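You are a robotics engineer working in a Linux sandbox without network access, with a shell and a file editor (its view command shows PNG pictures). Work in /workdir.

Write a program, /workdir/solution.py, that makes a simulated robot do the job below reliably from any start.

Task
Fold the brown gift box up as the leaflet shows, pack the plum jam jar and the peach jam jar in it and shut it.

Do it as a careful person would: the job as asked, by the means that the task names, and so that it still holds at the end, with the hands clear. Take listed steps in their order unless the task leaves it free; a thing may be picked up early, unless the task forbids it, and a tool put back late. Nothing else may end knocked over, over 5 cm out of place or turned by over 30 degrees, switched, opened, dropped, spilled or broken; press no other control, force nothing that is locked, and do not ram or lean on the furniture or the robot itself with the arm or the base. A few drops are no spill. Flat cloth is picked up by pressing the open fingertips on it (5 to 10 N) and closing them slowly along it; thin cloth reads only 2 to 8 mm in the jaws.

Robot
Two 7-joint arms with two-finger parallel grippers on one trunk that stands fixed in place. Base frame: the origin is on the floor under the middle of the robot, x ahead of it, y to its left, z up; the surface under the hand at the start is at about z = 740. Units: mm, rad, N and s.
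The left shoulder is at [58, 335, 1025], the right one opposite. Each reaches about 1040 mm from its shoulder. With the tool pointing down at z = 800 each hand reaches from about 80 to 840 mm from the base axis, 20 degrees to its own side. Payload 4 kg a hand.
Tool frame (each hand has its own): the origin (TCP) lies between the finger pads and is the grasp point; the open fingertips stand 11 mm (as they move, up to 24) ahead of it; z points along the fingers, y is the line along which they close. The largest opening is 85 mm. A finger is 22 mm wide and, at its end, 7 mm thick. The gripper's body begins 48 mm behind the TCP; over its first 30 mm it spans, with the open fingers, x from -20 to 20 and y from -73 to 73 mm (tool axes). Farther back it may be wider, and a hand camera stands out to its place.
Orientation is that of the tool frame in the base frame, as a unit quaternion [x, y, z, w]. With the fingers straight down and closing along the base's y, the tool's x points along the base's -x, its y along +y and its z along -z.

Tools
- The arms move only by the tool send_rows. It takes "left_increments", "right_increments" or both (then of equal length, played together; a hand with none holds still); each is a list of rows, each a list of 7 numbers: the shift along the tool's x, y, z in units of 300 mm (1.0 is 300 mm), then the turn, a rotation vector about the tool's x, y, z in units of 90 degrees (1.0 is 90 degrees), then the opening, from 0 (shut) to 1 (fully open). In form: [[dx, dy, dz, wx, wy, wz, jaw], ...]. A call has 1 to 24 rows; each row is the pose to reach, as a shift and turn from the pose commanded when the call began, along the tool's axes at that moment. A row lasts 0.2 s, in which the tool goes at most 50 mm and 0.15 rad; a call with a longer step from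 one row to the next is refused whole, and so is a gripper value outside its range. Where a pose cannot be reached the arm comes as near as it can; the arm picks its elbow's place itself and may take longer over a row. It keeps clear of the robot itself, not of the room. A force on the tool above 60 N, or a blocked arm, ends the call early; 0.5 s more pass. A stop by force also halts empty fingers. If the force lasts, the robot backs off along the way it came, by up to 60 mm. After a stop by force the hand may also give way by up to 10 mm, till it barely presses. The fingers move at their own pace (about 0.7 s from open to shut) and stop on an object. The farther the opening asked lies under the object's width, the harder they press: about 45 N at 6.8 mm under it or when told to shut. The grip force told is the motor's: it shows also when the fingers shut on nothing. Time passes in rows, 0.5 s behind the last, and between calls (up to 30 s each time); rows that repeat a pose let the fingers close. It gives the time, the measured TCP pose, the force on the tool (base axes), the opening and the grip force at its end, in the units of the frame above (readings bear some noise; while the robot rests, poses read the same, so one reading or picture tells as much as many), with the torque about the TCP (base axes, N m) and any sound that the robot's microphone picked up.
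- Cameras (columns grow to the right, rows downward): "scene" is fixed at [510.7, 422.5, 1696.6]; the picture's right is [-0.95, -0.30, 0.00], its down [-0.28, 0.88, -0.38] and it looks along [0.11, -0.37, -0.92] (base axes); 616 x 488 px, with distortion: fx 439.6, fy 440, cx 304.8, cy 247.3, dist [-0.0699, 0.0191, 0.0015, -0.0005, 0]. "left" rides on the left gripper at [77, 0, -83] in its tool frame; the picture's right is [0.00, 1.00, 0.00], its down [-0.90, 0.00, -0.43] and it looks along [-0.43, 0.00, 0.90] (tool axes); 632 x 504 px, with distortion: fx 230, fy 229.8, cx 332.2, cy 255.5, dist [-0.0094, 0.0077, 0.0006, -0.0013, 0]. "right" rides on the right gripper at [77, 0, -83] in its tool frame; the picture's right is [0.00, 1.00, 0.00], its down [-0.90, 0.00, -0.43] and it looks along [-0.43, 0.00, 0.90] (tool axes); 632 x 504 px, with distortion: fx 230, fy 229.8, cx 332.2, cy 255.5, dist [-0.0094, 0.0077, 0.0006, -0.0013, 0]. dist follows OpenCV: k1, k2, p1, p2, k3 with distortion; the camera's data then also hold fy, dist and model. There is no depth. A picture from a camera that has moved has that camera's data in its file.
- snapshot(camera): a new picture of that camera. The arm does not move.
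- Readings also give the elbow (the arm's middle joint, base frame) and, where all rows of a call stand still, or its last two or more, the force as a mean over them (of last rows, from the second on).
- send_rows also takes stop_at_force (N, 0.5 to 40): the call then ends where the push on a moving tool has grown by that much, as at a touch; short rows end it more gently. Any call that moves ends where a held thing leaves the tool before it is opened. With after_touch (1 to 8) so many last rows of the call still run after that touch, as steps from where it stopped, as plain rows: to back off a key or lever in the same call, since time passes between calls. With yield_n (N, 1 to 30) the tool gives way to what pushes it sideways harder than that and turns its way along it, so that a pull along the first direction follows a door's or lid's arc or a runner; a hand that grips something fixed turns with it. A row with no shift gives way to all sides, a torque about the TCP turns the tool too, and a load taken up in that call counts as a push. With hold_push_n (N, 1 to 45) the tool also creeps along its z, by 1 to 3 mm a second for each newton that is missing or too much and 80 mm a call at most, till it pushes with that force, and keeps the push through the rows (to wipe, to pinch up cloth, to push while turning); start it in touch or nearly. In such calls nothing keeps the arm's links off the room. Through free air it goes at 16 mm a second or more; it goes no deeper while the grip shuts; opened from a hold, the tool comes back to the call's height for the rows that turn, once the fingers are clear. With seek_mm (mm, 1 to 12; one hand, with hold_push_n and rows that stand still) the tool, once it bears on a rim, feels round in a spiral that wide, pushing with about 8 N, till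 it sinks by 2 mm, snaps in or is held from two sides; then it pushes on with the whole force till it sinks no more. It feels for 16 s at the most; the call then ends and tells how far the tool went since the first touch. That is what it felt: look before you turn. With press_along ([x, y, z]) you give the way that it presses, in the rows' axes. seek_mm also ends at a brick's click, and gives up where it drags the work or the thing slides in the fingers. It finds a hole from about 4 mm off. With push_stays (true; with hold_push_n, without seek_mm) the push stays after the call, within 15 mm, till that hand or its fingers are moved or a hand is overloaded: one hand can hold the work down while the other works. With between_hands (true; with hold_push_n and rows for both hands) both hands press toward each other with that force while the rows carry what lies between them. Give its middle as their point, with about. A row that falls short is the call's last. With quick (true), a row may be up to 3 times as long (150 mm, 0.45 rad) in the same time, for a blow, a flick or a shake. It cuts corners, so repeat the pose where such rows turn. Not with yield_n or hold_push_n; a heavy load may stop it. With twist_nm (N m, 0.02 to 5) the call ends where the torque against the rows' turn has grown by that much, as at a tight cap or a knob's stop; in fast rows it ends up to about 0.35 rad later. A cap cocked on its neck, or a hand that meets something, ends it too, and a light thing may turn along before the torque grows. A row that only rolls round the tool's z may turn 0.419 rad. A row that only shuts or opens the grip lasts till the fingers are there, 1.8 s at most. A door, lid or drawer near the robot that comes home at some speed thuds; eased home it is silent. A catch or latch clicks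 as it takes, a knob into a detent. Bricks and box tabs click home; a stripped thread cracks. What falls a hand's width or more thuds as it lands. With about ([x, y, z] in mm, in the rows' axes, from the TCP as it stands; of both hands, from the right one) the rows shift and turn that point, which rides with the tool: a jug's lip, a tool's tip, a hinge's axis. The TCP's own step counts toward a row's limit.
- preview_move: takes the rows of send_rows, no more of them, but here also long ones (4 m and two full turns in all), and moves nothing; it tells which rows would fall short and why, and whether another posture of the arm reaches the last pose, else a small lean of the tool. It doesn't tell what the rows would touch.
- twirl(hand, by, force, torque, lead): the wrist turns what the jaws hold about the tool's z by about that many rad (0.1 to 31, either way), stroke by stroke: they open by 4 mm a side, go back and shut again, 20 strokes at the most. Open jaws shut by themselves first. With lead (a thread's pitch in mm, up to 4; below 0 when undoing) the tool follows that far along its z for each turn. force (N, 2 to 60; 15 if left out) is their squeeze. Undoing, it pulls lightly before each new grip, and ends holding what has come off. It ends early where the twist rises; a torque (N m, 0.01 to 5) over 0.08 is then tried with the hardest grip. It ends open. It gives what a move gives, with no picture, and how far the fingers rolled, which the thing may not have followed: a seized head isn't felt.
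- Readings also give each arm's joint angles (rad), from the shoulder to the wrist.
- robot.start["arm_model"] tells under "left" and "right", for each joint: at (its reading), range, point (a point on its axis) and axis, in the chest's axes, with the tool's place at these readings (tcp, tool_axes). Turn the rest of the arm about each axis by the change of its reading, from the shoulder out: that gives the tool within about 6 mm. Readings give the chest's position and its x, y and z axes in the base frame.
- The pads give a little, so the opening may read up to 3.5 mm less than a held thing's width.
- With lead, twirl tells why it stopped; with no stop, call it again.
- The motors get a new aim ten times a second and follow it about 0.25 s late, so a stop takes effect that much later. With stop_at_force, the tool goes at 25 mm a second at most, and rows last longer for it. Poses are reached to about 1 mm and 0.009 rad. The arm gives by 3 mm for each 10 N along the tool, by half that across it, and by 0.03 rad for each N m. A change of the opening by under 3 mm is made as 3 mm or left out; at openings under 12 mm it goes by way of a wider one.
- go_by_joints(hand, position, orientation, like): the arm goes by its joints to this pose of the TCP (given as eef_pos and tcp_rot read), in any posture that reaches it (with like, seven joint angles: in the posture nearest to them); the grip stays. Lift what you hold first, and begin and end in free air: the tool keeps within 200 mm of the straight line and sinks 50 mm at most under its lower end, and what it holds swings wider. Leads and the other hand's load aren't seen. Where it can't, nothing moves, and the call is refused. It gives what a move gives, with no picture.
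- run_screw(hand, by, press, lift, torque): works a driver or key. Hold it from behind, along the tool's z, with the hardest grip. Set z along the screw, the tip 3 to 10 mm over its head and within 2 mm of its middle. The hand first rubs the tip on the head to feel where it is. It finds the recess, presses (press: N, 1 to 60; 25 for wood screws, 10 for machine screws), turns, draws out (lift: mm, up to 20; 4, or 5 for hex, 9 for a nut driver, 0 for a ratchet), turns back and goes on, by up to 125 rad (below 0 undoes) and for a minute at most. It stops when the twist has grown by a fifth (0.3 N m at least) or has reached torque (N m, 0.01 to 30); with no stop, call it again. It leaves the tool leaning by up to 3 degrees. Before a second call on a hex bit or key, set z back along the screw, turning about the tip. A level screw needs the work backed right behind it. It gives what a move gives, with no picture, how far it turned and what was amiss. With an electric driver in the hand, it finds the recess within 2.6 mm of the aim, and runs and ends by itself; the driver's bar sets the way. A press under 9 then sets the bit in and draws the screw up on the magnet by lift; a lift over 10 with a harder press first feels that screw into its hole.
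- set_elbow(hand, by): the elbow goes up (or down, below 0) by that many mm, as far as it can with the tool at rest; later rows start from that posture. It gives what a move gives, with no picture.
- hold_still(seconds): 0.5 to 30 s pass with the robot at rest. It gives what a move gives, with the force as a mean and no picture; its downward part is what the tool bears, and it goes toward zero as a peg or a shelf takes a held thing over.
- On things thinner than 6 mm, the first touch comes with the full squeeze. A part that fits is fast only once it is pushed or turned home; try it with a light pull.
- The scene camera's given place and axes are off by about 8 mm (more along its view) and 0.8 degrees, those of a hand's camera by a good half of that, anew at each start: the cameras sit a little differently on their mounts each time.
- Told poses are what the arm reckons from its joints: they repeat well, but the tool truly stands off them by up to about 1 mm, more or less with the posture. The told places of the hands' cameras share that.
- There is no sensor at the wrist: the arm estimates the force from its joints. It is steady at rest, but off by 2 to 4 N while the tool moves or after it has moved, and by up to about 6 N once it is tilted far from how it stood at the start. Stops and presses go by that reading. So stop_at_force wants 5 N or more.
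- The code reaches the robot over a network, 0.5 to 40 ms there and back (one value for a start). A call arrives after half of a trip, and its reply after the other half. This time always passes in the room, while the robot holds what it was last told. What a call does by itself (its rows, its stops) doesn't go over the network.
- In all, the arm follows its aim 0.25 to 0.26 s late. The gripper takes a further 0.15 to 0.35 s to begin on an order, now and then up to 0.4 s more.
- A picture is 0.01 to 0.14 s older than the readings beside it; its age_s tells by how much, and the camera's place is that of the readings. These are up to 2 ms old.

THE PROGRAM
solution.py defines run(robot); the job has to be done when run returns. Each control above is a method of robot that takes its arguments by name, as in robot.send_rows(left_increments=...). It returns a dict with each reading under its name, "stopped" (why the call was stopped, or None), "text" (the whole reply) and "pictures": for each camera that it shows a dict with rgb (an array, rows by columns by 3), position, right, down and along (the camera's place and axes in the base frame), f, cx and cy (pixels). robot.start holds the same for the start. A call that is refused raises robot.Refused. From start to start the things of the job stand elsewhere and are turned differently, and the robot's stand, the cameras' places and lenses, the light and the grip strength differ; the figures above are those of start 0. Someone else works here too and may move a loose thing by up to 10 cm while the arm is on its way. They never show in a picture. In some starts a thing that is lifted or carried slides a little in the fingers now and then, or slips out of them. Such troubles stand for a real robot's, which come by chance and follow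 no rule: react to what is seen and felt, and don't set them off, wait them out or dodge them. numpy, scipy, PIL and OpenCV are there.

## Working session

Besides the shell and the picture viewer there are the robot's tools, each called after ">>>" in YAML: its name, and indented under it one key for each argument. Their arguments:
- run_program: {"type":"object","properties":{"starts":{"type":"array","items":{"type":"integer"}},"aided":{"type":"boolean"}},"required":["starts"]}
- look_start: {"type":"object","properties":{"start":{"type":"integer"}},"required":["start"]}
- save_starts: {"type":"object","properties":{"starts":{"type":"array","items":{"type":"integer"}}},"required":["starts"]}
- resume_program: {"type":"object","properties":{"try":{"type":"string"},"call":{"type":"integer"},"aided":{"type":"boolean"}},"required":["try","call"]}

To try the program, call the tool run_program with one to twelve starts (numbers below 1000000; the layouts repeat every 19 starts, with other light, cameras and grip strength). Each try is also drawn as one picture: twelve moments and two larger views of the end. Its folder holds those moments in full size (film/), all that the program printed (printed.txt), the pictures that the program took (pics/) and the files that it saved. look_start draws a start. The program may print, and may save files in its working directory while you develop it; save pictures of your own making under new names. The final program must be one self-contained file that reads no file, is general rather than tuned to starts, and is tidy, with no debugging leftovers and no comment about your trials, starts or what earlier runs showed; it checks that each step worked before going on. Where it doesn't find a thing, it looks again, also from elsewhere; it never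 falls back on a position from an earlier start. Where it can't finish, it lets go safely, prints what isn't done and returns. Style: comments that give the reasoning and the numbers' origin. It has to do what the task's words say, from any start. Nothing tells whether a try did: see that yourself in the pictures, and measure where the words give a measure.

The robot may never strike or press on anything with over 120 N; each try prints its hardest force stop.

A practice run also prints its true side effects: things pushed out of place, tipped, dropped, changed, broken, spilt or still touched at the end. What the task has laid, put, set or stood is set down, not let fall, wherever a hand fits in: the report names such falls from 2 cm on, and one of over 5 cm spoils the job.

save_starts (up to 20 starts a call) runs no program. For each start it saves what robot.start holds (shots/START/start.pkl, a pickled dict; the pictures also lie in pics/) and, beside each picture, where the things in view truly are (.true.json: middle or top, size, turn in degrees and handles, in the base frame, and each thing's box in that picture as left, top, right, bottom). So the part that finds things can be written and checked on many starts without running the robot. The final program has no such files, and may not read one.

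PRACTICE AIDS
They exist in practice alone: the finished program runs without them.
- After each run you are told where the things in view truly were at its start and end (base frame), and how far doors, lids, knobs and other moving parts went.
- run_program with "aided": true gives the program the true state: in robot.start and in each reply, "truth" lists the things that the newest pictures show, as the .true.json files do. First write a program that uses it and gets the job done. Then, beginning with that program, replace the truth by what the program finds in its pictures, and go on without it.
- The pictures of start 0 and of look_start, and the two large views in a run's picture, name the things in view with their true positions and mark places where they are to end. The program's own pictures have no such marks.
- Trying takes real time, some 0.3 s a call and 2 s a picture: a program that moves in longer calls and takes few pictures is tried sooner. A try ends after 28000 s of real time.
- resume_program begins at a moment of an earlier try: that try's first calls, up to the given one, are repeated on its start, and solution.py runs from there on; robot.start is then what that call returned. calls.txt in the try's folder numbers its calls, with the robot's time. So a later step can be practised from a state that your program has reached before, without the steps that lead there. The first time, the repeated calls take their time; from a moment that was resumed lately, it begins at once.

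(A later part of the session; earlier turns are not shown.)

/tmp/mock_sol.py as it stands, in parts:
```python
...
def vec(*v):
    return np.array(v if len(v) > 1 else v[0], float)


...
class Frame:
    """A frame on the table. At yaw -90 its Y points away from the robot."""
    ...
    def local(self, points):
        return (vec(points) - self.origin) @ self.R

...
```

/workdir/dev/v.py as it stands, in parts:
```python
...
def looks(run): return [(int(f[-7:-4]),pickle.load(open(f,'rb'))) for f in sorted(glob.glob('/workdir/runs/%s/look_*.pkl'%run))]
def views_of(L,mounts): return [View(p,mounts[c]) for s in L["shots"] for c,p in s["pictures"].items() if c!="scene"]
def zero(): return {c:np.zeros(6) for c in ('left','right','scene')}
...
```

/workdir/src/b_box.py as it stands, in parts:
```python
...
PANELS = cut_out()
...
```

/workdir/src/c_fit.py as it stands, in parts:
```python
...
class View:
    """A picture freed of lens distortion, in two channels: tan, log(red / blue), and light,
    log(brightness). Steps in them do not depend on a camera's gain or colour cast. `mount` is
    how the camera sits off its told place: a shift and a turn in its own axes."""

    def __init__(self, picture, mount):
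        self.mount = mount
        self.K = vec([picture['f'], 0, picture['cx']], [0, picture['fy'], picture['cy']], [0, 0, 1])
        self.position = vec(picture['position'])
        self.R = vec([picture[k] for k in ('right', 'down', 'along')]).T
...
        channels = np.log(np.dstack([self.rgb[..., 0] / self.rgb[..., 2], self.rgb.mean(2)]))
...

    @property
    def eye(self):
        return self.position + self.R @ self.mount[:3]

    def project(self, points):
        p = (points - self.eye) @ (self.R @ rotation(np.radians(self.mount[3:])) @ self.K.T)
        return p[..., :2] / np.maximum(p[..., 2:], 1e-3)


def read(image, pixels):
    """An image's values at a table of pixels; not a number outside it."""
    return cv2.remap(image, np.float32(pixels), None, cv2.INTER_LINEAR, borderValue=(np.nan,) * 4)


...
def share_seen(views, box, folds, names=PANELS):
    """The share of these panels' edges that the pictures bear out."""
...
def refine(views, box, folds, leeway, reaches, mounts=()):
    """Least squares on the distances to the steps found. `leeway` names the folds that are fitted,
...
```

>>> run_program:
  starts: [0,2,4,5,8,11,12,16]
  aided: true

```text
start 0: the program ran to its end; ended at 29 s after 19 calls; force stops 0; side effects: none; picture: runs/049_start0/film.png
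truly, at the start (base frame, mm): brown gift box middle [523.0, 163.0, 741.0], turned -51.0 degrees; plum jam jar middle [575.0, -193.0, 763.0], turned -53.0 degrees; brown gift box inside top [526.0, 165.0, 743.0], turned -51.0 degrees; peach jam jar middle [650.0, -180.0, 763.0], turned -90.0 degrees; brown gift box left outer wall middle [446.0, 261.0, 741.0], turned to -0.0 degrees (shut 90.0, open 0.0); brown gift box left back ear middle [518.0, 304.0, 741.0], turned to 0.0 degrees (shut 90.0, open 0.0); brown gift box left wall top middle [424.0, 288.0, 741.0], turned to 0.0 degrees (shut 90.0, open 0.0); brown gift box back wall middle [590.0, 216.0, 741.0], turned to -0.0 degrees (shut 90.0, open 0.0); brown gift box left front ear middle [387.0, 200.0, 741.0], turned to -0.0 degrees (shut 90.0, open 0.0); brown gift box front wall middle [457.0, 110.0, 741.0], turned to 0.0 degrees (shut 90.0, open 0.0); brown gift box left inner wall middle [402.0, 315.0, 741.0], turned to 0.0 degrees (shut 90.0, open 0.0); brown gift box right front ear middle [528.0, 22.0, 741.0], turned to -0.0 degrees (shut 90.0, open 0.0); brown gift box left lid wing middle [591.0, 351.0, 741.0], turned to 0.0 degrees (shut 90.0, open 0.0); brown gift box lid middle [656.0, 268.0, 741.0], turned to -0.0 degrees (shut 90.0, open 0.0); brown gift box right outer wall middle [601.0, 65.0, 741.0], turned to -0.0 degrees (shut 90.0, open 0.0); brown gift box right back ear middle [660.0, 126.0, 741.0], turned to 0.0 degrees (shut 90.0, open 0.0)
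truly, at the end (base frame, mm): brown gift box middle [523.0, 163.0, 741.0], turned -51.0 degrees; plum jam jar middle [575.0, -193.0, 763.0], turned -53.0 degrees; brown gift box inside top [526.0, 165.0, 743.0], turned -51.0 degrees; peach jam jar middle [650.0, -180.0, 763.0], turned -90.0 degrees; brown gift box right front ear middle [528.0, 22.0, 741.0], turned to -0.0 degrees (shut 90.0, open 0.0); brown gift box left wall top middle [424.0, 288.0, 741.0], turned to 0.0 degrees (shut 90.0, open 0.0); brown gift box left inner wall middle [402.0, 315.0, 741.0], turned to 0.0 degrees (shut 90.0, open 0.0); brown gift box left back ear middle [518.0, 304.0, 741.0], turned to 0.0 degrees (shut 90.0, open 0.0); brown gift box left outer wall middle [446.0, 261.0, 741.0], turned to -0.0 degrees (shut 90.0, open 0.0); brown gift box right wall top middle [623.0, 38.0, 741.0], turned to 0.0 degrees (shut 90.0, open 0.0); brown gift box right inner wall middle [644.0, 11.0, 741.0], turned to 0.0 degrees (shut 90.0, open 0.0); brown gift box right outer wall middle [601.0, 65.0, 741.0], turned to -0.0 degrees (shut 90.0, open 0.0); brown gift box left lid wing middle [591.0, 351.0, 741.0], turned to 0.0 degrees (shut 90.0, open 0.0); brown gift box left front ear middle [387.0, 200.0, 741.0], turned to -0.0 degrees (shut 90.0, open 0.0); brown gift box front wall middle [457.0, 110.0, 741.0], turned to 0.0 degrees (shut 90.0, open 0.0); brown gift box back wall middle [590.0, 216.0, 741.0], turned to -0.0 degrees (shut 90.0, open 0.0)
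truly, parts that move: brown gift box left outer wall turns from 90 (shut) to 0 (open) degrees: -0 at the start, -0 to -0 on the way, -0 at the end; brown gift box left back ear turns from 90 (shut) to 0 (open) degrees: 0 at the start, 0 to 0 on the way, 0 at the end; brown gift box left wall top turns from 90 (shut) to 0 (open) degrees: 0 at the start, 0 to 0 on the way, 0 at the end; brown gift box back wall turns from 90 (shut) to 0 (open) degrees: -0 at the start, -0 to -0 on the way, -0 at the end; brown gift box left front ear turns from 90 (shut) to 0 (open) degrees: -0 at the start, -0 to -0 on the way, -0 at the end; brown gift box front wall turns from 90 (shut) to 0 (open) degrees: 0 at the start, 0 to 0 on the way, 0 at the end; brown gift box left inner wall turns from 90 (shut) to 0 (open) degrees: 0 at the start, 0 to 0 on the way, 0 at the end; brown gift box right front ear turns from 90 (shut) to 0 (open) degrees: -0 at the start, -0 to -0 on the way, -0 at the end
STEP 0 survey [0] t=0.0
  look[8] t=10 lrs (523.4 163.1 -51.6)  | unseen [] | sw [64, -7]
  look[13] t=18 lr (523.4 163.0 -51.5)  | unseen [] | sw [55, -11]
  look[18] t=25 lr (523.3 163.0 -51.6)  | unseen [] | sw [73, 10]
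   NOTE[19] left hand out of reach, approached as far as the arm can: row 13 (row 13: joint 4 at its end (1 is at the shoulder); short by 4.0 
FAILED Missed('the left hand is out of reach') [19]

start 2: the program ran to its end; ended at 35 s after 21 calls; force stops 0; side effects: none; picture: runs/049_start2/film.png
truly, at the start (base frame, mm): brown gift box middle [539.0, 201.0, 741.0], turned -121.0 degrees; plum jam jar middle [466.0, -216.0, 763.0], turned -109.0 degrees; brown gift box inside top [543.0, 199.0, 743.0], turned -121.0 degrees; peach jam jar middle [571.0, -211.0, 763.0], turned -77.0 degrees; brown gift box left front ear middle [526.0, 342.0, 741.0], turned to -0.0 degrees (shut 90.0, open 0.0); brown gift box left outer wall middle [604.0, 308.0, 741.0], turned to -0.0 degrees (shut 90.0, open 0.0); brown gift box front wall middle [466.0, 245.0, 741.0], turned to 0.0 degrees (shut 90.0, open 0.0); brown gift box left wall top middle [622.0, 338.0, 741.0], turned to 0.0 degrees (shut 90.0, open 0.0); brown gift box left inner wall middle [640.0, 368.0, 741.0], turned to 0.0 degrees (shut 90.0, open 0.0); brown gift box left back ear middle [670.0, 255.0, 741.0], turned to 0.0 degrees (shut 90.0, open 0.0); brown gift box back wall middle [613.0, 157.0, 741.0], turned to -0.0 degrees (shut 90.0, open 0.0); brown gift box right front ear middle [409.0, 147.0, 741.0], turned to -0.0 degrees (shut 90.0, open 0.0); brown gift box right outer wall middle [475.0, 94.0, 741.0], turned to -0.0 degrees (shut 90.0, open 0.0); brown gift box right inner wall middle [439.0, 35.0, 741.0], turned to 0.0 degrees (shut 90.0, open 0.0); brown gift box left lid wing middle [739.0, 204.0, 741.0], turned to 0.0 degrees (shut 90.0, open 0.0); brown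 gift box right lid wing middle [630.0, 24.0, 741.0], turned to 0.0 degrees (shut 90.0, open 0.0)
truly, at the end (base frame, mm): brown gift box middle [539.0, 201.0, 741.0], turned -121.0 degrees; plum jam jar middle [466.0, -216.0, 763.0], turned -109.0 degrees; brown gift box inside top [543.0, 199.0, 743.0], turned -121.0 degrees; peach jam jar middle [571.0, -211.0, 763.0], turned -77.0 degrees; brown gift box right inner wall middle [439.0, 35.0, 741.0], turned to 0.0 degrees (shut 90.0, open 0.0); brown gift box right wall top middle [457.0, 64.0, 741.0], turned to 0.0 degrees (shut 90.0, open 0.0); brown gift box right outer wall middle [475.0, 94.0, 741.0], turned to -0.0 degrees (shut 90.0, open 0.0); brown gift box left front ear middle [526.0, 342.0, 741.0], turned to -0.0 degrees (shut 90.0, open 0.0); brown gift box right back ear middle [553.0, 60.0, 741.0], turned to 0.0 degrees (shut 90.0, open 0.0); brown gift box front wall middle [466.0, 245.0, 741.0], turned to 0.0 degrees (shut 90.0, open 0.0); brown gift box right front ear middle [409.0, 147.0, 741.0], turned to -0.0 degrees (shut 90.0, open 0.0); brown gift box left outer wall middle [604.0, 308.0, 741.0], turned to -0.0 degrees (shut 90.0, open 0.0); brown gift box right lid wing middle [630.0, 24.0, 741.0], turned to 0.0 degrees (shut 90.0, open 0.0); brown gift box left wall top middle [622.0, 338.0, 741.0], turned to 0.0 degrees (shut 90.0, open 0.0); brown gift box left inner wall middle [640.0, 368.0, 741.0], turned to 0.0 degrees (shut 90.0, open 0.0); brown gift box back wall middle [613.0, 157.0, 741.0], turned to -0.0 degrees (shut 90.0, open 0.0)
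truly, parts that move: brown gift box left front ear turns from 90 (shut) to 0 (open) degrees: -0 at the start, -0 to -0 on the way, -0 at the end; brown gift box left outer wall turns from 90 (shut) to 0 (open) degrees: -0 at the start, -0 to -0 on the way, -0 at the end; brown gift box front wall turns from 90 (shut) to 0 (open) degrees: 0 at the start, 0 to 0 on the way, 0 at the end; brown gift box left wall top turns from 90 (shut) to 0 (open) degrees: 0 at the start, 0 to 0 on the way, 0 at the end; brown gift box left inner wall turns from 90 (shut) to 0 (open) degrees: 0 at the start, 0 to 0 on the way, 0 at the end; brown gift box left back ear turns from 90 (shut) to 0 (open) degrees: 0 at the start, 0 to 0 on the way, 0 at the end; brown gift box back wall turns from 90 (shut) to 0 (open) degrees: -0 at the start, -0 to -0 on the way, -0 at the end; brown gift box right front ear turns from 90 (shut) to 0 (open) degrees: -0 at the start, -0 to -0 on the way, -0 at the end
STEP 0 survey [0] t=0.0
  look[7] t=9 lrs (539.4 201.2 -121.1) rT=-4 | unseen [] | sw [64, -6]
  look[12] t=16 lr (539.5 201.2 -121.1)  | unseen [] | sw [55, -13]
  look[19] t=27 lr (539.3 201.3 -121.1)  | unseen [] | sw [72, 0]
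   NOTE[21] right hand out of reach, approached as far as the arm can: row 6 (row 6: joint 7 at its end (1 is at the shoulder); short by 2.0 m
FAILED Missed('the right hand is out of reach') [21]

start 4: the program ran to its end; ended at 25 s after 18 calls; force stops 0; side effects: none; picture: runs/049_start4/film.png
truly, at the start (base frame, mm): brown gift box middle [482.0, 148.0, 741.0], turned -10.0 degrees; plum jam jar middle [473.0, -42.0, 763.0], turned -63.0 degrees; brown gift box inside top [483.0, 152.0, 743.0], turned -10.0 degrees; peach jam jar middle [550.0, -80.0, 763.0], turned -90.0 degrees; brown gift box lid middle [513.0, 315.0, 741.0], turned to -0.0 degrees (shut 90.0, open 0.0); brown gift box tuck flap middle [528.0, 394.0, 741.0], turned to -0.0 degrees (shut 90.0, open 0.0); brown gift box right lid wing middle [617.0, 296.0, 741.0], turned to 0.0 degrees (shut 90.0, open 0.0); brown gift box back wall middle [498.0, 232.0, 741.0], turned to -0.0 degrees (shut 90.0, open 0.0); brown gift box left lid wing middle [410.0, 334.0, 741.0], turned to 0.0 degrees (shut 90.0, open 0.0); brown gift box right back ear middle [610.0, 210.0, 741.0], turned to 0.0 degrees (shut 90.0, open 0.0); brown gift box left back ear middle [386.0, 251.0, 741.0], turned to 0.0 degrees (shut 90.0, open 0.0); brown gift box right outer wall middle [605.0, 125.0, 741.0], turned to -0.0 degrees (shut 90.0, open 0.0); brown gift box right wall top middle [640.0, 119.0, 741.0], turned to 0.0 degrees (shut 90.0, open 0.0); brown gift box left outer wall middle [360.0, 171.0, 741.0], turned to -0.0 degrees (shut 90.0, open 0.0); brown gift box right inner wall middle [673.0, 113.0, 741.0], turned to 0.0 degrees (shut 90.0, open 0.0); gift box leaflet middle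 [856.0, 309.0, 873.0], turned -87.0 degrees
truly, at the end (base frame, mm): brown gift box middle [482.0, 148.0, 741.0], turned -10.0 degrees; plum jam jar middle [473.0, -42.0, 763.0], turned -63.0 degrees; brown gift box inside top [483.0, 152.0, 743.0], turned -10.0 degrees; peach jam jar middle [550.0, -80.0, 763.0], turned -90.0 degrees; brown gift box left lid wing middle [410.0, 334.0, 741.0], turned to 0.0 degrees (shut 90.0, open 0.0); brown gift box left back ear middle [386.0, 251.0, 741.0], turned to 0.0 degrees (shut 90.0, open 0.0); brown gift box lid middle [513.0, 315.0, 741.0], turned to -0.0 degrees (shut 90.0, open 0.0); brown gift box right front ear middle [579.0, 45.0, 741.0], turned to -0.0 degrees (shut 90.0, open 0.0); brown gift box front wall middle [467.0, 64.0, 741.0], turned to 0.0 degrees (shut 90.0, open 0.0); brown gift box tuck flap middle [528.0, 394.0, 741.0], turned to -0.0 degrees (shut 90.0, open 0.0); brown gift box back wall middle [498.0, 232.0, 741.0], turned to -0.0 degrees (shut 90.0, open 0.0); brown gift box left outer wall middle [360.0, 171.0, 741.0], turned to -0.0 degrees (shut 90.0, open 0.0); brown gift box left wall top middle [325.0, 177.0, 741.0], turned to -0.0 degrees (shut 90.0, open 0.0); brown gift box left inner wall middle [292.0, 183.0, 741.0], turned to -0.0 degrees (shut 90.0, open 0.0); brown gift box right lid wing middle [617.0, 296.0, 741.0], turned to 0.0 degrees (shut 90.0, open 0.0); brown gift box left front ear middle [355.0, 86.0, 741.0], turned to -0.0 degrees (shut 90.0, open 0.0)
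truly, parts that move: brown gift box lid turns from 90 (shut) to 0 (open) degrees: -0 at the start, -0 to -0 on the way, -0 at the end; brown gift box tuck flap turns from 90 (shut) to 0 (open) degrees: -0 at the start, -0 to -0 on the way, -0 at the end; brown gift box right lid wing turns from 90 (shut) to 0 (open) degrees: 0 at the start, 0 to 0 on the way, 0 at the end; brown gift box back wall turns from 90 (shut) to 0 (open) degrees: -0 at the start, -0 to -0 on the way, -0 at the end; brown gift box left lid wing turns from 90 (shut) to 0 (open) degrees: 0 at the start, 0 to 0 on the way, 0 at the end; brown gift box right back ear turns from 90 (shut) to 0 (open) degrees: 0 at the start, 0 to 0 on the way, 0 at the end; brown gift box left back ear turns from 90 (shut) to 0 (open) degrees: 0 at the start, 0 to 0 on the way, 0 at the end; brown gift box right outer wall turns from 90 (shut) to 0 (open) degrees: -0 at the start, -0 to -0 on the way, -0 at the end
STEP 0 survey [0] t=0.0
  look[6] t=7 lrs (482.4 148.0 -10.4)  | unseen [] | sw [43, -6]
  look[12] t=16 lr (482.3 148.1 -10.4)  | unseen [] | sw [55, -9]
  look[17] t=22 lr (482.3 148.1 -10.4)  | unseen [] | sw [73, 10]
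   NOTE[18] left hand out of reach, approached as far as the arm can: row 11 (row 11: joint 4 at its end (1 is at the shoulder); short by 5.0 
FAILED Missed('the left hand is out of reach') [18]

start 5: the program ran to its end; ended at 81 s after 43 calls; force stops 0; side effects: none; picture: runs/049_start5/film.png
truly, at the start (base frame, mm): brown gift box middle [602.0, 122.0, 741.0], turned -127.0 degrees; plum jam jar middle [573.0, -239.0, 763.0], turned -90.0 degrees; brown gift box inside top [605.0, 120.0, 743.0], turned -127.0 degrees; peach jam jar middle [646.0, -245.0, 763.0], turned -87.0 degrees; brown gift box right front ear middle [467.0, 82.0, 741.0], turned to -0.0 degrees (shut 90.0, open 0.0); brown gift box front wall middle [534.0, 174.0, 741.0], turned to 0.0 degrees (shut 90.0, open 0.0); brown gift box right inner wall middle [485.0, -33.0, 741.0], turned to 0.0 degrees (shut 90.0, open 0.0); brown gift box right outer wall middle [527.0, 23.0, 741.0], turned to -0.0 degrees (shut 90.0, open 0.0); brown gift box right wall top middle [506.0, -5.0, 741.0], turned to 0.0 degrees (shut 90.0, open 0.0); brown gift box right back ear middle [601.0, -19.0, 741.0], turned to 0.0 degrees (shut 90.0, open 0.0); brown gift box right lid wing middle [674.0, -64.0, 741.0], turned to 0.0 degrees (shut 90.0, open 0.0); brown gift box left front ear middle [603.0, 264.0, 741.0], turned to -0.0 degrees (shut 90.0, open 0.0); brown gift box back wall middle [671.0, 71.0, 741.0], turned to -0.0 degrees (shut 90.0, open 0.0); brown gift box left outer wall middle [677.0, 222.0, 741.0], turned to -0.0 degrees (shut 90.0, open 0.0); brown gift box left wall top middle [698.0, 250.0, 741.0], turned to 0.0 degrees (shut 90.0, open 0.0); brown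 gift box left back ear middle [738.0, 163.0, 741.0], turned to 0.0 degrees (shut 90.0, open 0.0)
truly, at the end (base frame, mm): brown gift box middle [492.0, 225.0, 742.0], turned -90.0 degrees; plum jam jar middle [573.0, -239.0, 763.0], turned -90.0 degrees; brown gift box inside top [496.0, 225.0, 743.0], turned -90.0 degrees; peach jam jar middle [646.0, -245.0, 763.0], turned -87.0 degrees; brown gift box right inner wall middle [493.0, 31.0, 742.0], turned to 0.0 degrees (shut 90.0, open 0.0); brown gift box left inner wall middle [490.0, 419.0, 742.0], turned to 0.0 degrees (shut 90.0, open 0.0); brown gift box right wall top middle [493.0, 65.0, 742.0], turned to 0.1 degrees (shut 90.0, open 0.0); brown gift box left wall top middle [490.0, 385.0, 742.0], turned to 0.3 degrees (shut 90.0, open 0.0); brown gift box right outer wall middle [493.0, 100.0, 741.0], turned to -0.0 degrees (shut 90.0, open 0.0); brown gift box left outer wall middle [490.0, 350.0, 741.0], turned to -0.0 degrees (shut 90.0, open 0.0); brown gift box left front ear middle [406.0, 338.0, 742.0], turned to 0.0 degrees (shut 90.0, open 0.0); brown gift box right front ear middle [408.0, 110.0, 742.0], turned to 0.0 degrees (shut 90.0, open 0.0); brown gift box right back ear middle [577.0, 112.0, 742.0], turned to 0.1 degrees (shut 90.0, open 0.0); brown gift box left back ear middle [575.0, 339.0, 742.0], turned to 0.0 degrees (shut 90.0, open 0.0); brown gift box front wall middle [406.0, 224.0, 742.0], turned to 0.0 degrees (shut 90.0, open 0.0); brown gift box right lid wing middle [662.0, 121.0, 742.0], turned to 0.0 degrees (shut 90.0, open 0.0)
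truly, parts that move: brown gift box right front ear turns from 90 (shut) to 0 (open) degrees: -0 at the start, -0 to -0 on the way, 0 at the end; brown gift box front wall turns from 90 (shut) to 0 (open) degrees: 0 at the start, 0 to 0 on the way, 0 at the end; brown gift box right inner wall turns from 90 (shut) to 0 (open) degrees: 0 at the start, 0 to 0 on the way, 0 at the end; brown gift box right outer wall turns from 90 (shut) to 0 (open) degrees: -0 at the start, -0 to -0 on the way, -0 at the end; brown gift box right wall top turns from 90 (shut) to 0 (open) degrees: 0 at the start, 0 to 0.1 on the way, 0.1 at the end; brown gift box right back ear turns from 90 (shut) to 0 (open) degrees: 0 at the start, 0 to 0.1 on the way, 0.1 at the end; brown gift box right lid wing turns from 90 (shut) to 0 (open) degrees: 0 at the start, 0 to 0 on the way, 0 at the end; brown gift box left front ear turns from 90 (shut) to 0 (open) degrees: -0 at the start, -0 to -0 on the way, 0 at the end
STEP 0 survey [0] t=0.0
  look[8] t=10 lrs (602.0 122.4 -126.8)  | unseen [] | sw [47, -6]
  look[13] t=19 lr (602.1 122.3 -126.8)  | unseen [] | sw [55, -15]
  look[16] t=23 lr (602.1 122.4 -126.8)  | unseen [] | sw [99, 24]
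  look[22] t=36 lr (602.1 122.4 -126.8)  | unseen [] | sw [69, -10]
STEP 1 square_up [22] t=36.4
  look[31] t=55 lr (532.7 202.2 -102.5)  | unseen [] | sw [93, 9]
  look[37] t=68 lr (498.0 222.7 -91.8)  | unseen [] | sw [92, 14]
  look[43] t=81 lr (492.0 224.7 -89.5)  | unseen [] | sw [92, 18]
DONE 80.6 clicks 0

start 8: the program ran to its end; ended at 40 s after 24 calls; force stops 0; side effects: none; picture: runs/049_start8/film.png
truly, at the start (base frame, mm): brown gift box middle [462.0, 11.0, 741.0], turned -109.0 degrees; plum jam jar middle [490.0, -238.0, 763.0], turned -85.0 degrees; brown gift box inside top [466.0, 10.0, 743.0], turned -109.0 degrees; peach jam jar middle [595.0, -239.0, 763.0], turned -106.0 degrees; brown gift box left front ear middle [421.0, 146.0, 741.0], turned to -0.0 degrees (shut 90.0, open 0.0); brown gift box left outer wall middle [504.0, 129.0, 741.0], turned to -0.0 degrees (shut 90.0, open 0.0); brown gift box left wall top middle [515.0, 162.0, 741.0], turned to 0.0 degrees (shut 90.0, open 0.0); brown gift box front wall middle [382.0, 39.0, 741.0], turned to 0.0 degrees (shut 90.0, open 0.0); brown gift box left inner wall middle [527.0, 194.0, 741.0], turned to 0.0 degrees (shut 90.0, open 0.0); brown gift box left back ear middle [579.0, 90.0, 741.0], turned to 0.0 degrees (shut 90.0, open 0.0); brown gift box back wall middle [543.0, -17.0, 741.0], turned to -0.0 degrees (shut 90.0, open 0.0); brown gift box right front ear middle [345.0, -68.0, 741.0], turned to -0.0 degrees (shut 90.0, open 0.0); brown gift box left lid wing middle [657.0, 54.0, 741.0], turned to 0.0 degrees (shut 90.0, open 0.0); brown gift box right outer wall middle [421.0, -107.0, 741.0], turned to -0.0 degrees (shut 90.0, open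 0.0); brown gift box right inner wall middle [398.0, -172.0, 741.0], turned to 0.0 degrees (shut 90.0, open 0.0); brown gift box lid middle [622.0, -45.0, 741.0], turned to -0.0 degrees (shut 90.0, open 0.0)
truly, at the end (base frame, mm): brown gift box middle [462.0, 11.0, 741.0], turned -109.0 degrees; plum jam jar middle [490.0, -238.0, 763.0], turned -85.0 degrees; brown gift box inside top [466.0, 10.0, 743.0], turned -109.0 degrees; peach jam jar middle [595.0, -239.0, 763.0], turned -106.0 degrees; brown gift box right inner wall middle [398.0, -172.0, 741.0], turned to 0.0 degrees (shut 90.0, open 0.0); brown gift box right wall top middle [409.0, -140.0, 741.0], turned to 0.0 degrees (shut 90.0, open 0.0); brown gift box left inner wall middle [527.0, 194.0, 741.0], turned to 0.0 degrees (shut 90.0, open 0.0); brown gift box left wall top middle [515.0, 162.0, 741.0], turned to 0.0 degrees (shut 90.0, open 0.0); brown gift box right outer wall middle [421.0, -107.0, 741.0], turned to -0.0 degrees (shut 90.0, open 0.0); brown gift box left outer wall middle [504.0, 129.0, 741.0], turned to -0.0 degrees (shut 90.0, open 0.0); brown gift box left front ear middle [421.0, 146.0, 741.0], turned to -0.0 degrees (shut 90.0, open 0.0); brown gift box right back ear middle [504.0, -124.0, 741.0], turned to 0.0 degrees (shut 90.0, open 0.0); brown gift box right front ear middle [345.0, -68.0, 741.0], turned to -0.0 degrees (shut 90.0, open 0.0); brown gift box left back ear middle [579.0, 90.0, 741.0], turned to 0.0 degrees (shut 90.0, open 0.0); brown gift box right lid wing middle [587.0, -144.0, 741.0], turned to 0.0 degrees (shut 90.0, open 0.0); brown gift box front wall middle [382.0, 39.0, 741.0], turned to 0.0 degrees (shut 90.0, open 0.0)
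truly, parts that move: brown gift box left front ear turns from 90 (shut) to 0 (open) degrees: -0 at the start, -0 to -0 on the way, -0 at the end; brown gift box left outer wall turns from 90 (shut) to 0 (open) degrees: -0 at the start, -0 to -0 on the way, -0 at the end; brown gift box left wall top turns from 90 (shut) to 0 (open) degrees: 0 at the start, 0 to 0 on the way, 0 at the end; brown gift box front wall turns from 90 (shut) to 0 (open) degrees: 0 at the start, 0 to 0 on the way, 0 at the end; brown gift box left inner wall turns from 90 (shut) to 0 (open) degrees: 0 at the start, 0 to 0 on the way, 0 at the end; brown gift box left back ear turns from 90 (shut) to 0 (open) degrees: 0 at the start, 0 to 0 on the way, 0 at the end; brown gift box back wall turns from 90 (shut) to 0 (open) degrees: -0 at the start, -0 to -0 on the way, -0 at the end; brown gift box right front ear turns from 90 (shut) to 0 (open) degrees: -0 at the start, -0 to -0 on the way, -0 at the end
STEP 0 survey [0] t=0.0
  look[12] t=22 lrs (462.0 11.2 -109.4)  | unseen [] | sw [45, -6]
  look[18] t=31 lr (462.0 11.2 -109.4)  | unseen [] | sw [55, -6]
  look[23] t=38 lr (462.0 11.2 -109.4)  | unseen [] | sw [73, 11]
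   NOTE[24] right hand out of reach, approached as far as the arm can: row 5 (row 5: joint 4 at its end (1 is at the shoulder); short by 7.0 m
FAILED Missed('the right hand is out of reach') [24]

start 11: the program ran to its end; ended at 34 s after 19 calls; force stops 0; side effects: none; picture: runs/049_start11/film.png
truly, at the start (base frame, mm): brown gift box middle [610.0, 213.0, 741.0], turned -120.0 degrees; plum jam jar middle [541.0, -97.0, 763.0], turned -97.0 degrees; brown gift box inside top [614.0, 211.0, 743.0], turned -120.0 degrees; peach jam jar middle [639.0, -162.0, 763.0], turned -104.0 degrees; brown gift box right inner wall middle [512.0, 45.0, 741.0], turned to 0.0 degrees (shut 90.0, open 0.0); brown gift box right wall top middle [530.0, 75.0, 741.0], turned to 0.0 degrees (shut 90.0, open 0.0); brown gift box right back ear middle [625.0, 72.0, 741.0], turned to 0.0 degrees (shut 90.0, open 0.0); brown gift box front wall middle [537.0, 256.0, 741.0], turned to 0.0 degrees (shut 90.0, open 0.0); brown gift box right outer wall middle [547.0, 105.0, 741.0], turned to -0.0 degrees (shut 90.0, open 0.0); brown gift box right lid wing middle [704.0, 36.0, 741.0], turned to 0.0 degrees (shut 90.0, open 0.0); brown gift box right front ear middle [480.0, 157.0, 741.0], turned to -0.0 degrees (shut 90.0, open 0.0); brown gift box left front ear middle [595.0, 354.0, 741.0], turned to -0.0 degrees (shut 90.0, open 0.0); brown gift box left outer wall middle [674.0, 321.0, 741.0], turned to -0.0 degrees (shut 90.0, open 0.0); brown gift box left wall top middle [691.0, 351.0, 741.0], turned to 0.0 degrees (shut 90.0, open 0.0); brown gift box back wall middle [684.0, 170.0, 741.0], turned to -0.0 degrees (shut 90.0, open 0.0); brown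 gift box left inner wall middle [708.0, 380.0, 741.0], turned to 0.0 degrees (shut 90.0, open 0.0)
truly, at the end (base frame, mm): brown gift box middle [610.0, 213.0, 741.0], turned -120.0 degrees; plum jam jar middle [541.0, -97.0, 763.0], turned -97.0 degrees; brown gift box inside top [614.0, 211.0, 743.0], turned -120.0 degrees; peach jam jar middle [639.0, -162.0, 763.0], turned -104.0 degrees; brown gift box right inner wall middle [512.0, 45.0, 741.0], turned to 0.0 degrees (shut 90.0, open 0.0); brown gift box right wall top middle [530.0, 75.0, 741.0], turned to 0.0 degrees (shut 90.0, open 0.0); brown gift box right outer wall middle [547.0, 105.0, 741.0], turned to -0.0 degrees (shut 90.0, open 0.0); brown gift box left front ear middle [595.0, 354.0, 741.0], turned to -0.0 degrees (shut 90.0, open 0.0); brown gift box right back ear middle [625.0, 72.0, 741.0], turned to 0.0 degrees (shut 90.0, open 0.0); brown gift box front wall middle [537.0, 256.0, 741.0], turned to 0.0 degrees (shut 90.0, open 0.0); brown gift box right front ear middle [480.0, 157.0, 741.0], turned to -0.0 degrees (shut 90.0, open 0.0); brown gift box left outer wall middle [674.0, 321.0, 741.0], turned to -0.0 degrees (shut 90.0, open 0.0); brown gift box left wall top middle [691.0, 351.0, 741.0], turned to 0.0 degrees (shut 90.0, open 0.0); brown gift box right lid wing middle [704.0, 36.0, 741.0], turned to 0.0 degrees (shut 90.0, open 0.0); brown gift box left inner wall middle [708.0, 380.0, 741.0], turned to 0.0 degrees (shut 90.0, open 0.0); brown gift box back wall middle [684.0, 170.0, 741.0], turned to -0.0 degrees (shut 90.0, open 0.0)
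truly, parts that move: brown gift box right inner wall turns from 90 (shut) to 0 (open) degrees: 0 at the start, 0 to 0 on the way, 0 at the end; brown gift box right wall top turns from 90 (shut) to 0 (open) degrees: 0 at the start, 0 to 0 on the way, 0 at the end; brown gift box right back ear turns from 90 (shut) to 0 (open) degrees: 0 at the start, 0 to 0 on the way, 0 at the end; brown gift box front wall turns from 90 (shut) to 0 (open) degrees: 0 at the start, 0 to 0 on the way, 0 at the end; brown gift box right outer wall turns from 90 (shut) to 0 (open) degrees: -0 at the start, -0 to -0 on the way, -0 at the end; brown gift box right lid wing turns from 90 (shut) to 0 (open) degrees: 0 at the start, 0 to 0 on the way, 0 at the end; brown gift box right front ear turns from 90 (shut) to 0 (open) degrees: -0 at the start, -0 to -0 on the way, -0 at the end; brown gift box left front ear turns from 90 (shut) to 0 (open) degrees: -0 at the start, -0 to -0 on the way, -0 at the end
STEP 0 survey [0] t=0.0
  look[6] t=8 lrs (610.2 212.8 -120.4)  | unseen [] | sw [44, 17]
  look[11] t=16 lr (610.2 212.8 -120.4)  | unseen [] | sw [55, 2]
  look[17] t=26 lr (610.3 212.8 -120.4)  | unseen [] | sw [93, 0]
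   NOTE[19] right hand out of reach, approached as far as the arm can: row 8 (row 8: joint 7 at its end (1 is at the shoulder); short by 3.0 m
FAILED Missed('the right hand is out of reach') [19]

start 12: the program ran to its end; ended at 36 s after 20 calls; force stops 0; side effects: none; picture: runs/049_start12/film.png
truly, at the start (base frame, mm): brown gift box middle [551.0, -33.0, 741.0], turned -54.0 degrees; plum jam jar middle [529.0, -266.0, 763.0], turned -124.0 degrees; brown gift box inside top [555.0, -31.0, 743.0], turned -54.0 degrees; peach jam jar middle [621.0, -261.0, 763.0], turned -94.0 degrees; brown gift box left outer wall middle [479.0, 68.0, 741.0], turned to -0.0 degrees (shut 90.0, open 0.0); brown gift box left wall top middle [458.0, 97.0, 741.0], turned to 0.0 degrees (shut 90.0, open 0.0); brown gift box left inner wall middle [439.0, 125.0, 741.0], turned to 0.0 degrees (shut 90.0, open 0.0); brown gift box left front ear middle [417.0, 10.0, 741.0], turned to -0.0 degrees (shut 90.0, open 0.0); brown gift box right front ear middle [549.0, -175.0, 741.0], turned to -0.0 degrees (shut 90.0, open 0.0); brown gift box left back ear middle [554.0, 108.0, 741.0], turned to 0.0 degrees (shut 90.0, open 0.0); brown gift box front wall middle [482.0, -83.0, 741.0], turned to 0.0 degrees (shut 90.0, open 0.0); brown gift box right inner wall middle [664.0, -191.0, 741.0], turned to 0.0 degrees (shut 90.0, open 0.0); brown gift box right wall top middle [644.0, -163.0, 741.0], turned to 0.0 degrees (shut 90.0, open 0.0); brown gift box back wall middle [621.0, 16.0, 741.0], turned to -0.0 degrees (shut 90.0, open 0.0); brown gift box left lid wing middle [628.0, 151.0, 741.0], turned to 0.0 degrees (shut 90.0, open 0.0); brown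 gift box right outer wall middle [624.0, -135.0, 741.0], turned to -0.0 degrees (shut 90.0, open 0.0)
truly, at the end (base frame, mm): brown gift box middle [551.0, -33.0, 741.0], turned -54.0 degrees; plum jam jar middle [529.0, -266.0, 763.0], turned -124.0 degrees; brown gift box inside top [555.0, -31.0, 743.0], turned -54.0 degrees; peach jam jar middle [621.0, -261.0, 763.0], turned -94.0 degrees; brown gift box left wall top middle [458.0, 97.0, 741.0], turned to 0.0 degrees (shut 90.0, open 0.0); brown gift box left inner wall middle [439.0, 125.0, 741.0], turned to 0.0 degrees (shut 90.0, open 0.0); brown gift box right front ear middle [549.0, -175.0, 741.0], turned to -0.0 degrees (shut 90.0, open 0.0); brown gift box left outer wall middle [479.0, 68.0, 741.0], turned to -0.0 degrees (shut 90.0, open 0.0); brown gift box left back ear middle [554.0, 108.0, 741.0], turned to 0.0 degrees (shut 90.0, open 0.0); brown gift box front wall middle [482.0, -83.0, 741.0], turned to 0.0 degrees (shut 90.0, open 0.0); brown gift box left front ear middle [417.0, 10.0, 741.0], turned to -0.0 degrees (shut 90.0, open 0.0); brown gift box right outer wall middle [624.0, -135.0, 741.0], turned to -0.0 degrees (shut 90.0, open 0.0); brown gift box left lid wing middle [628.0, 151.0, 741.0], turned to 0.0 degrees (shut 90.0, open 0.0); brown gift box right wall top middle [644.0, -163.0, 741.0], turned to 0.0 degrees (shut 90.0, open 0.0); brown gift box right inner wall middle [664.0, -191.0, 741.0], turned to 0.0 degrees (shut 90.0, open 0.0); brown gift box back wall middle [621.0, 16.0, 741.0], turned to -0.0 degrees (shut 90.0, open 0.0)
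truly, parts that move: brown gift box left outer wall turns from 90 (shut) to 0 (open) degrees: -0 at the start, -0 to -0 on the way, -0 at the end; brown gift box left wall top turns from 90 (shut) to 0 (open) degrees: 0 at the start, 0 to 0 on the way, 0 at the end; brown gift box left inner wall turns from 90 (shut) to 0 (open) degrees: 0 at the start, 0 to 0 on the way, 0 at the end; brown gift box left front ear turns from 90 (shut) to 0 (open) degrees: -0 at the start, -0 to -0 on the way, -0 at the end; brown gift box right front ear turns from 90 (shut) to 0 (open) degrees: -0 at the start, -0 to -0 on the way, -0 at the end; brown gift box left back ear turns from 90 (shut) to 0 (open) degrees: 0 at the start, 0 to 0 on the way, 0 at the end; brown gift box front wall turns from 90 (shut) to 0 (open) degrees: 0 at the start, 0 to 0 on the way, 0 at the end; brown gift box right inner wall turns from 90 (shut) to 0 (open) degrees: 0 at the start, 0 to 0 on the way, 0 at the end
STEP 0 survey [0] t=0.0
  look[10] t=19 lrs (551.1 -33.5 -54.4)  | unseen [] | sw [42, -6]
  look[16] t=28 lr (551.3 -33.4 -54.4)  | unseen [] | sw [54, -11]
  look[19] t=32 lr (551.1 -33.5 -54.5)  | unseen [] | sw [95, 2]
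   NOTE[20] right hand out of reach, approached as far as the arm can: row 12 (row 12: joint 4, 7 at its end (1 is at the shoulder); short by 
FAILED Missed('the right hand is out of reach') [20]

start 16: the program ran to its end; ended at 38 s after 22 calls; force stops 0; side effects: none; picture: runs/049_start16/film.png
truly, at the start (base frame, mm): brown gift box middle [502.0, 161.0, 741.0], turned -128.0 degrees; plum jam jar middle [475.0, -194.0, 763.0], turned -75.0 degrees; brown gift box inside top [505.0, 158.0, 743.0], turned -128.0 degrees; peach jam jar middle [595.0, -191.0, 763.0], turned -113.0 degrees; brown gift box front wall middle [434.0, 213.0, 741.0], turned to 0.0 degrees (shut 90.0, open 0.0); brown gift box left front ear middle [504.0, 302.0, 741.0], turned to -0.0 degrees (shut 90.0, open 0.0); brown gift box right lid wing middle [572.0, -26.0, 741.0], turned to 0.0 degrees (shut 90.0, open 0.0); brown gift box left outer wall middle [578.0, 260.0, 741.0], turned to -0.0 degrees (shut 90.0, open 0.0); brown gift box left wall top middle [599.0, 287.0, 741.0], turned to 0.0 degrees (shut 90.0, open 0.0); brown gift box right back ear middle [499.0, 19.0, 741.0], turned to 0.0 degrees (shut 90.0, open 0.0); brown gift box left inner wall middle [620.0, 315.0, 741.0], turned to 0.0 degrees (shut 90.0, open 0.0); brown gift box left back ear middle [638.0, 200.0, 741.0], turned to 0.0 degrees (shut 90.0, open 0.0); brown gift box back wall middle [570.0, 109.0, 741.0], turned to -0.0 degrees (shut 90.0, open 0.0); brown gift box right front ear middle [366.0, 122.0, 741.0], turned to -0.0 degrees (shut 90.0, open 0.0); brown gift box right inner wall middle [383.0, 7.0, 741.0], turned to 0.0 degrees (shut 90.0, open 0.0); brown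 gift box right outer wall middle [425.0, 61.0, 741.0], turned to -0.0 degrees (shut 90.0, open 0.0)
truly, at the end (base frame, mm): brown gift box middle [502.0, 161.0, 741.0], turned -128.0 degrees; plum jam jar middle [475.0, -194.0, 763.0], turned -75.0 degrees; brown gift box inside top [505.0, 158.0, 743.0], turned -128.0 degrees; peach jam jar middle [595.0, -191.0, 763.0], turned -113.0 degrees; brown gift box left front ear middle [504.0, 302.0, 741.0], turned to -0.0 degrees (shut 90.0, open 0.0); brown gift box right inner wall middle [383.0, 7.0, 741.0], turned to 0.0 degrees (shut 90.0, open 0.0); brown gift box right wall top middle [404.0, 34.0, 741.0], turned to 0.0 degrees (shut 90.0, open 0.0); brown gift box right back ear middle [499.0, 19.0, 741.0], turned to 0.0 degrees (shut 90.0, open 0.0); brown gift box right outer wall middle [425.0, 61.0, 741.0], turned to -0.0 degrees (shut 90.0, open 0.0); brown gift box right lid wing middle [572.0, -26.0, 741.0], turned to 0.0 degrees (shut 90.0, open 0.0); brown gift box left outer wall middle [578.0, 260.0, 741.0], turned to -0.0 degrees (shut 90.0, open 0.0); brown gift box left wall top middle [599.0, 287.0, 741.0], turned to 0.0 degrees (shut 90.0, open 0.0); brown gift box front wall middle [434.0, 213.0, 741.0], turned to 0.0 degrees (shut 90.0, open 0.0); brown gift box left inner wall middle [620.0, 315.0, 741.0], turned to 0.0 degrees (shut 90.0, open 0.0); brown gift box right front ear middle [366.0, 122.0, 741.0], turned to -0.0 degrees (shut 90.0, open 0.0); brown gift box back wall middle [570.0, 109.0, 741.0], turned to -0.0 degrees (shut 90.0, open 0.0)
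truly, parts that move: brown gift box front wall turns from 90 (shut) to 0 (open) degrees: 0 at the start, 0 to 0 on the way, 0 at the end; brown gift box left front ear turns from 90 (shut) to 0 (open) degrees: -0 at the start, -0 to -0 on the way, -0 at the end; brown gift box right lid wing turns from 90 (shut) to 0 (open) degrees: 0 at the start, 0 to 0 on the way, 0 at the end; brown gift box left outer wall turns from 90 (shut) to 0 (open) degrees: -0 at the start, -0 to -0 on the way, -0 at the end; brown gift box left wall top turns from 90 (shut) to 0 (open) degrees: 0 at the start, 0 to 0 on the way, 0 at the end; brown gift box right back ear turns from 90 (shut) to 0 (open) degrees: 0 at the start, 0 to 0 on the way, 0 at the end; brown gift box left inner wall turns from 90 (shut) to 0 (open) degrees: 0 at the start, 0 to 0 on the way, 0 at the end; brown gift box left back ear turns from 90 (shut) to 0 (open) degrees: 0 at the start, 0 to 0 on the way, 0 at the end
STEP 0 survey [0] t=0.0
  look[8] t=11 lrs (501.5 160.8 -127.5) rT=-4 | unseen [] | sw [42, -6]
  look[14] t=22 lr (501.5 160.8 -127.5)  | unseen [] | sw [56, -10]
  look[21] t=33 lr (501.5 160.8 -127.5)  | unseen [] | sw [72, 0]
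   NOTE[22] left hand out of reach, approached as far as the arm can: row 20 (row 20: joint 4 at its end (1 is at the shoulder); short by 7.0 
FAILED Missed('the left hand is out of reach') [22]
```

```bash
cd /workdir && ls runs | tail -9 && python3 - <<'E'
s=open('src/c_fit.py').read()
old=s[s.index("        rgb = cv2.undistort"):s.index("    @property\n    def eye")]
new='''        self.rgb = cv2.undistort(np.float32(picture['rgb']), self.K, vec(picture['dist'])) + 4
        channels = np.log(np.dstack([self.rgb[..., 0] / self.rgb[..., 2], self.rgb.mean(2)]))
        self.channels = cv2.GaussianBlur(channels, (0, 0), 0.7)
        self.blurred = cv2.GaussianBlur(channels, (0, 0), 1.6)

'''
s=s.replace(old,new); open('src/c_fit.py','w').write(s)
E
cat > dev/v8.py <<'E'
exec(open('/workdir/dev/v.py').read())
def err(box,T): T=Frame(*T); return np.r_[T.local(box.origin)[:2],box.yaw-T.yaw]
flat={n:0. for n in PANELS if n!='base'}
out={}
for run in ['049_start%d'%k for k in (0,2,4,5,8,11,12,16)]:
    Ls=looks(run); T=np.mean([L['box'] for n,L in Ls[:3]],0)
    for name,sel in (('start+survey+cal',[0,1,2,3,4,5]),('survey+cal',[0,1,4,5]),('all',range(8)),('survey+cal+look',[0,1,4,5,6,7]),('cal+look',[4,5,6,7])):
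        mounts=zero(); V=[v for n,L in Ls[:3] for v in views_of(L,mounts)]
        box,_=refine([V[i] for i in sel],Frame(*T),flat,{},(14,8,4,3,3),[mounts['left'],mounts['right']])
        E=[err(refine(vs,box,flat,{},(4,3,3))[0],T) for vs in (V[6:8],V[6:7],V[7:8])]
        out.setdefault(name,[]).append(np.concatenate(E))
        if name=='all': print(run,err(box,T),*E,mounts['left'],mounts['right'],[round(float(share_seen([v],box,flat)),2) for v in V])
for k,a in out.items(): print(k,'mean',np.mean(a,0),'sd',np.std(a,0))
E
python3 dev/v8.py
```

```text
048_start10
049_start0
049_start11
049_start12
049_start16
049_start2
049_start4
049_start5
049_start8
049_start0 [-0.94 -0.72  0.03] [-0.83 -0.83  0.02] [-1.04 -0.94 -0.03] [-0.67 -0.74  0.04] [ 2.68 -1.68  6.87  0.11  0.02 -0.17] [ 2.55  0.48 -2.24  0.12  0.25  0.02] [0.99, 0.99, 0.96, 0.99, 0.98, 0.96, 0.89, 0.95]
049_start2 [-0.59 -0.31  0.13] [-0.7  -0.33  0.12] [-0.53 -0.56  0.04] [-0.99 -0.21  0.15] [-1.82 -0.03  1.45 -0.01 -0.27 -0.2 ] [ 2.88  2.01 -0.84  0.11  0.33  0.11] [0.98, 0.99, 0.94, 0.93, 0.97, 0.94, 0.95, 0.97]
049_start4 [ 1.12  0.4  -0.1 ] [ 0.86  0.37 -0.09] [ 1.    0.22 -0.1 ] [ 0.61  0.52 -0.07] [-4.37  1.39 -7.56  0.26  0.34 -0.59] [ 3.37  1.8   2.    0.26  0.21 -0.28] [0.99, 0.98, 0.98, 0.98, 0.96, 0.98, 0.94, 0.98]
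049_start5 [-0.2  -0.86  0.01] [-0.99 -0.68 -0.01] [-0.02 -0.74  0.03] [-1.91 -0.45 -0.12] [-1.23  2.86  5.03  0.39 -0.1  -0.29] [-3.58 -0.14  5.83 -0.04 -0.15 -0.23] [0.98, 0.98, 0.95, 0.87, 0.94, 0.93, 0.95, 0.89]
049_start8 [ 1.59  0.66 -0.02] [ 1.62  0.44 -0.01] [ 1.87  0.21 -0.14] [1.27 0.46 0.08] [ 1.27 -0.6   6.33  0.12  0.56  0.4 ] [ 4.4  -1.04 -7.27  0.17 -0.14 -0.34] [1.0, 1.0, 1.0, 0.96, 0.99, 0.97, 0.99, 1.0]
049_start11 [ 1.56 -1.53  0.11] [ 1.11 -1.43  0.12] [ 0.61 -1.47  0.1 ] [ 1.46 -1.43  0.12] [ 0.49  4.31  9.74 -0.06  0.06 -0.14] [-2.39  3.59  6.85 -0.21 -0.19 -0.46] [0.98, 0.98, 0.91, 0.88, 0.97, 0.94, 0.92, 0.97]
049_start12 [ 0.17 -0.54 -0.15] [-0.09 -0.69 -0.14] [-0.43 -0.73 -0.23] [ 0.13 -0.81 -0.04] [ 0.7  -6.12  9.73 -0.04  0.    0.2 ] [-0.86  9.12  2.56  0.11  0.31  0.4 ] [0.98, 0.96, 0.9, 0.97, 0.96, 0.96, 0.95, 0.92]
049_start16 [0.9  0.36 0.13] [0.67 0.2  0.16] [0.84 0.05 0.05] [0.45 0.18 0.25] [-3.76  0.24  1.84  0.31  0.06 -0.13] [ 2.98  4.99  1.15 -0.11  0.41  0.07] [0.98, 0.99, 0.95, 0.96, 0.95, 0.96, 0.95, 0.91]
start+survey+cal mean [ 0.25 -0.34  0.1   0.25 -0.7   0.01 -0.01 -0.03  0.1 ] sd [0.97 0.59 0.1  0.91 0.56 0.09 1.13 0.66 0.11]
survey+cal mean [-0.07 -0.53 -0.06  0.36 -0.52 -0.05 -0.45 -0.54  0.01] sd [0.95 0.69 0.2  1.07 0.87 0.14 1.18 0.88 0.13]
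all mean [ 0.21 -0.37  0.02  0.29 -0.5  -0.04  0.05 -0.31  0.05] sd [0.93 0.62 0.1  0.9  0.57 0.1  1.08 0.64 0.12]
survey+cal+look mean [ 0.03 -0.61 -0.02  0.06 -0.6  -0.06  0.   -0.68  0.03] sd [0.91 0.52 0.09 0.89 0.51 0.1  1.07 0.51 0.11]
cal+look mean [ 0.16 -0.64 -0.1   0.02 -0.63 -0.12  0.24 -0.66 -0.09] sd [0.98 0.53 0.14 1.04 0.56 0.12 1.06 0.5  0.19]
```

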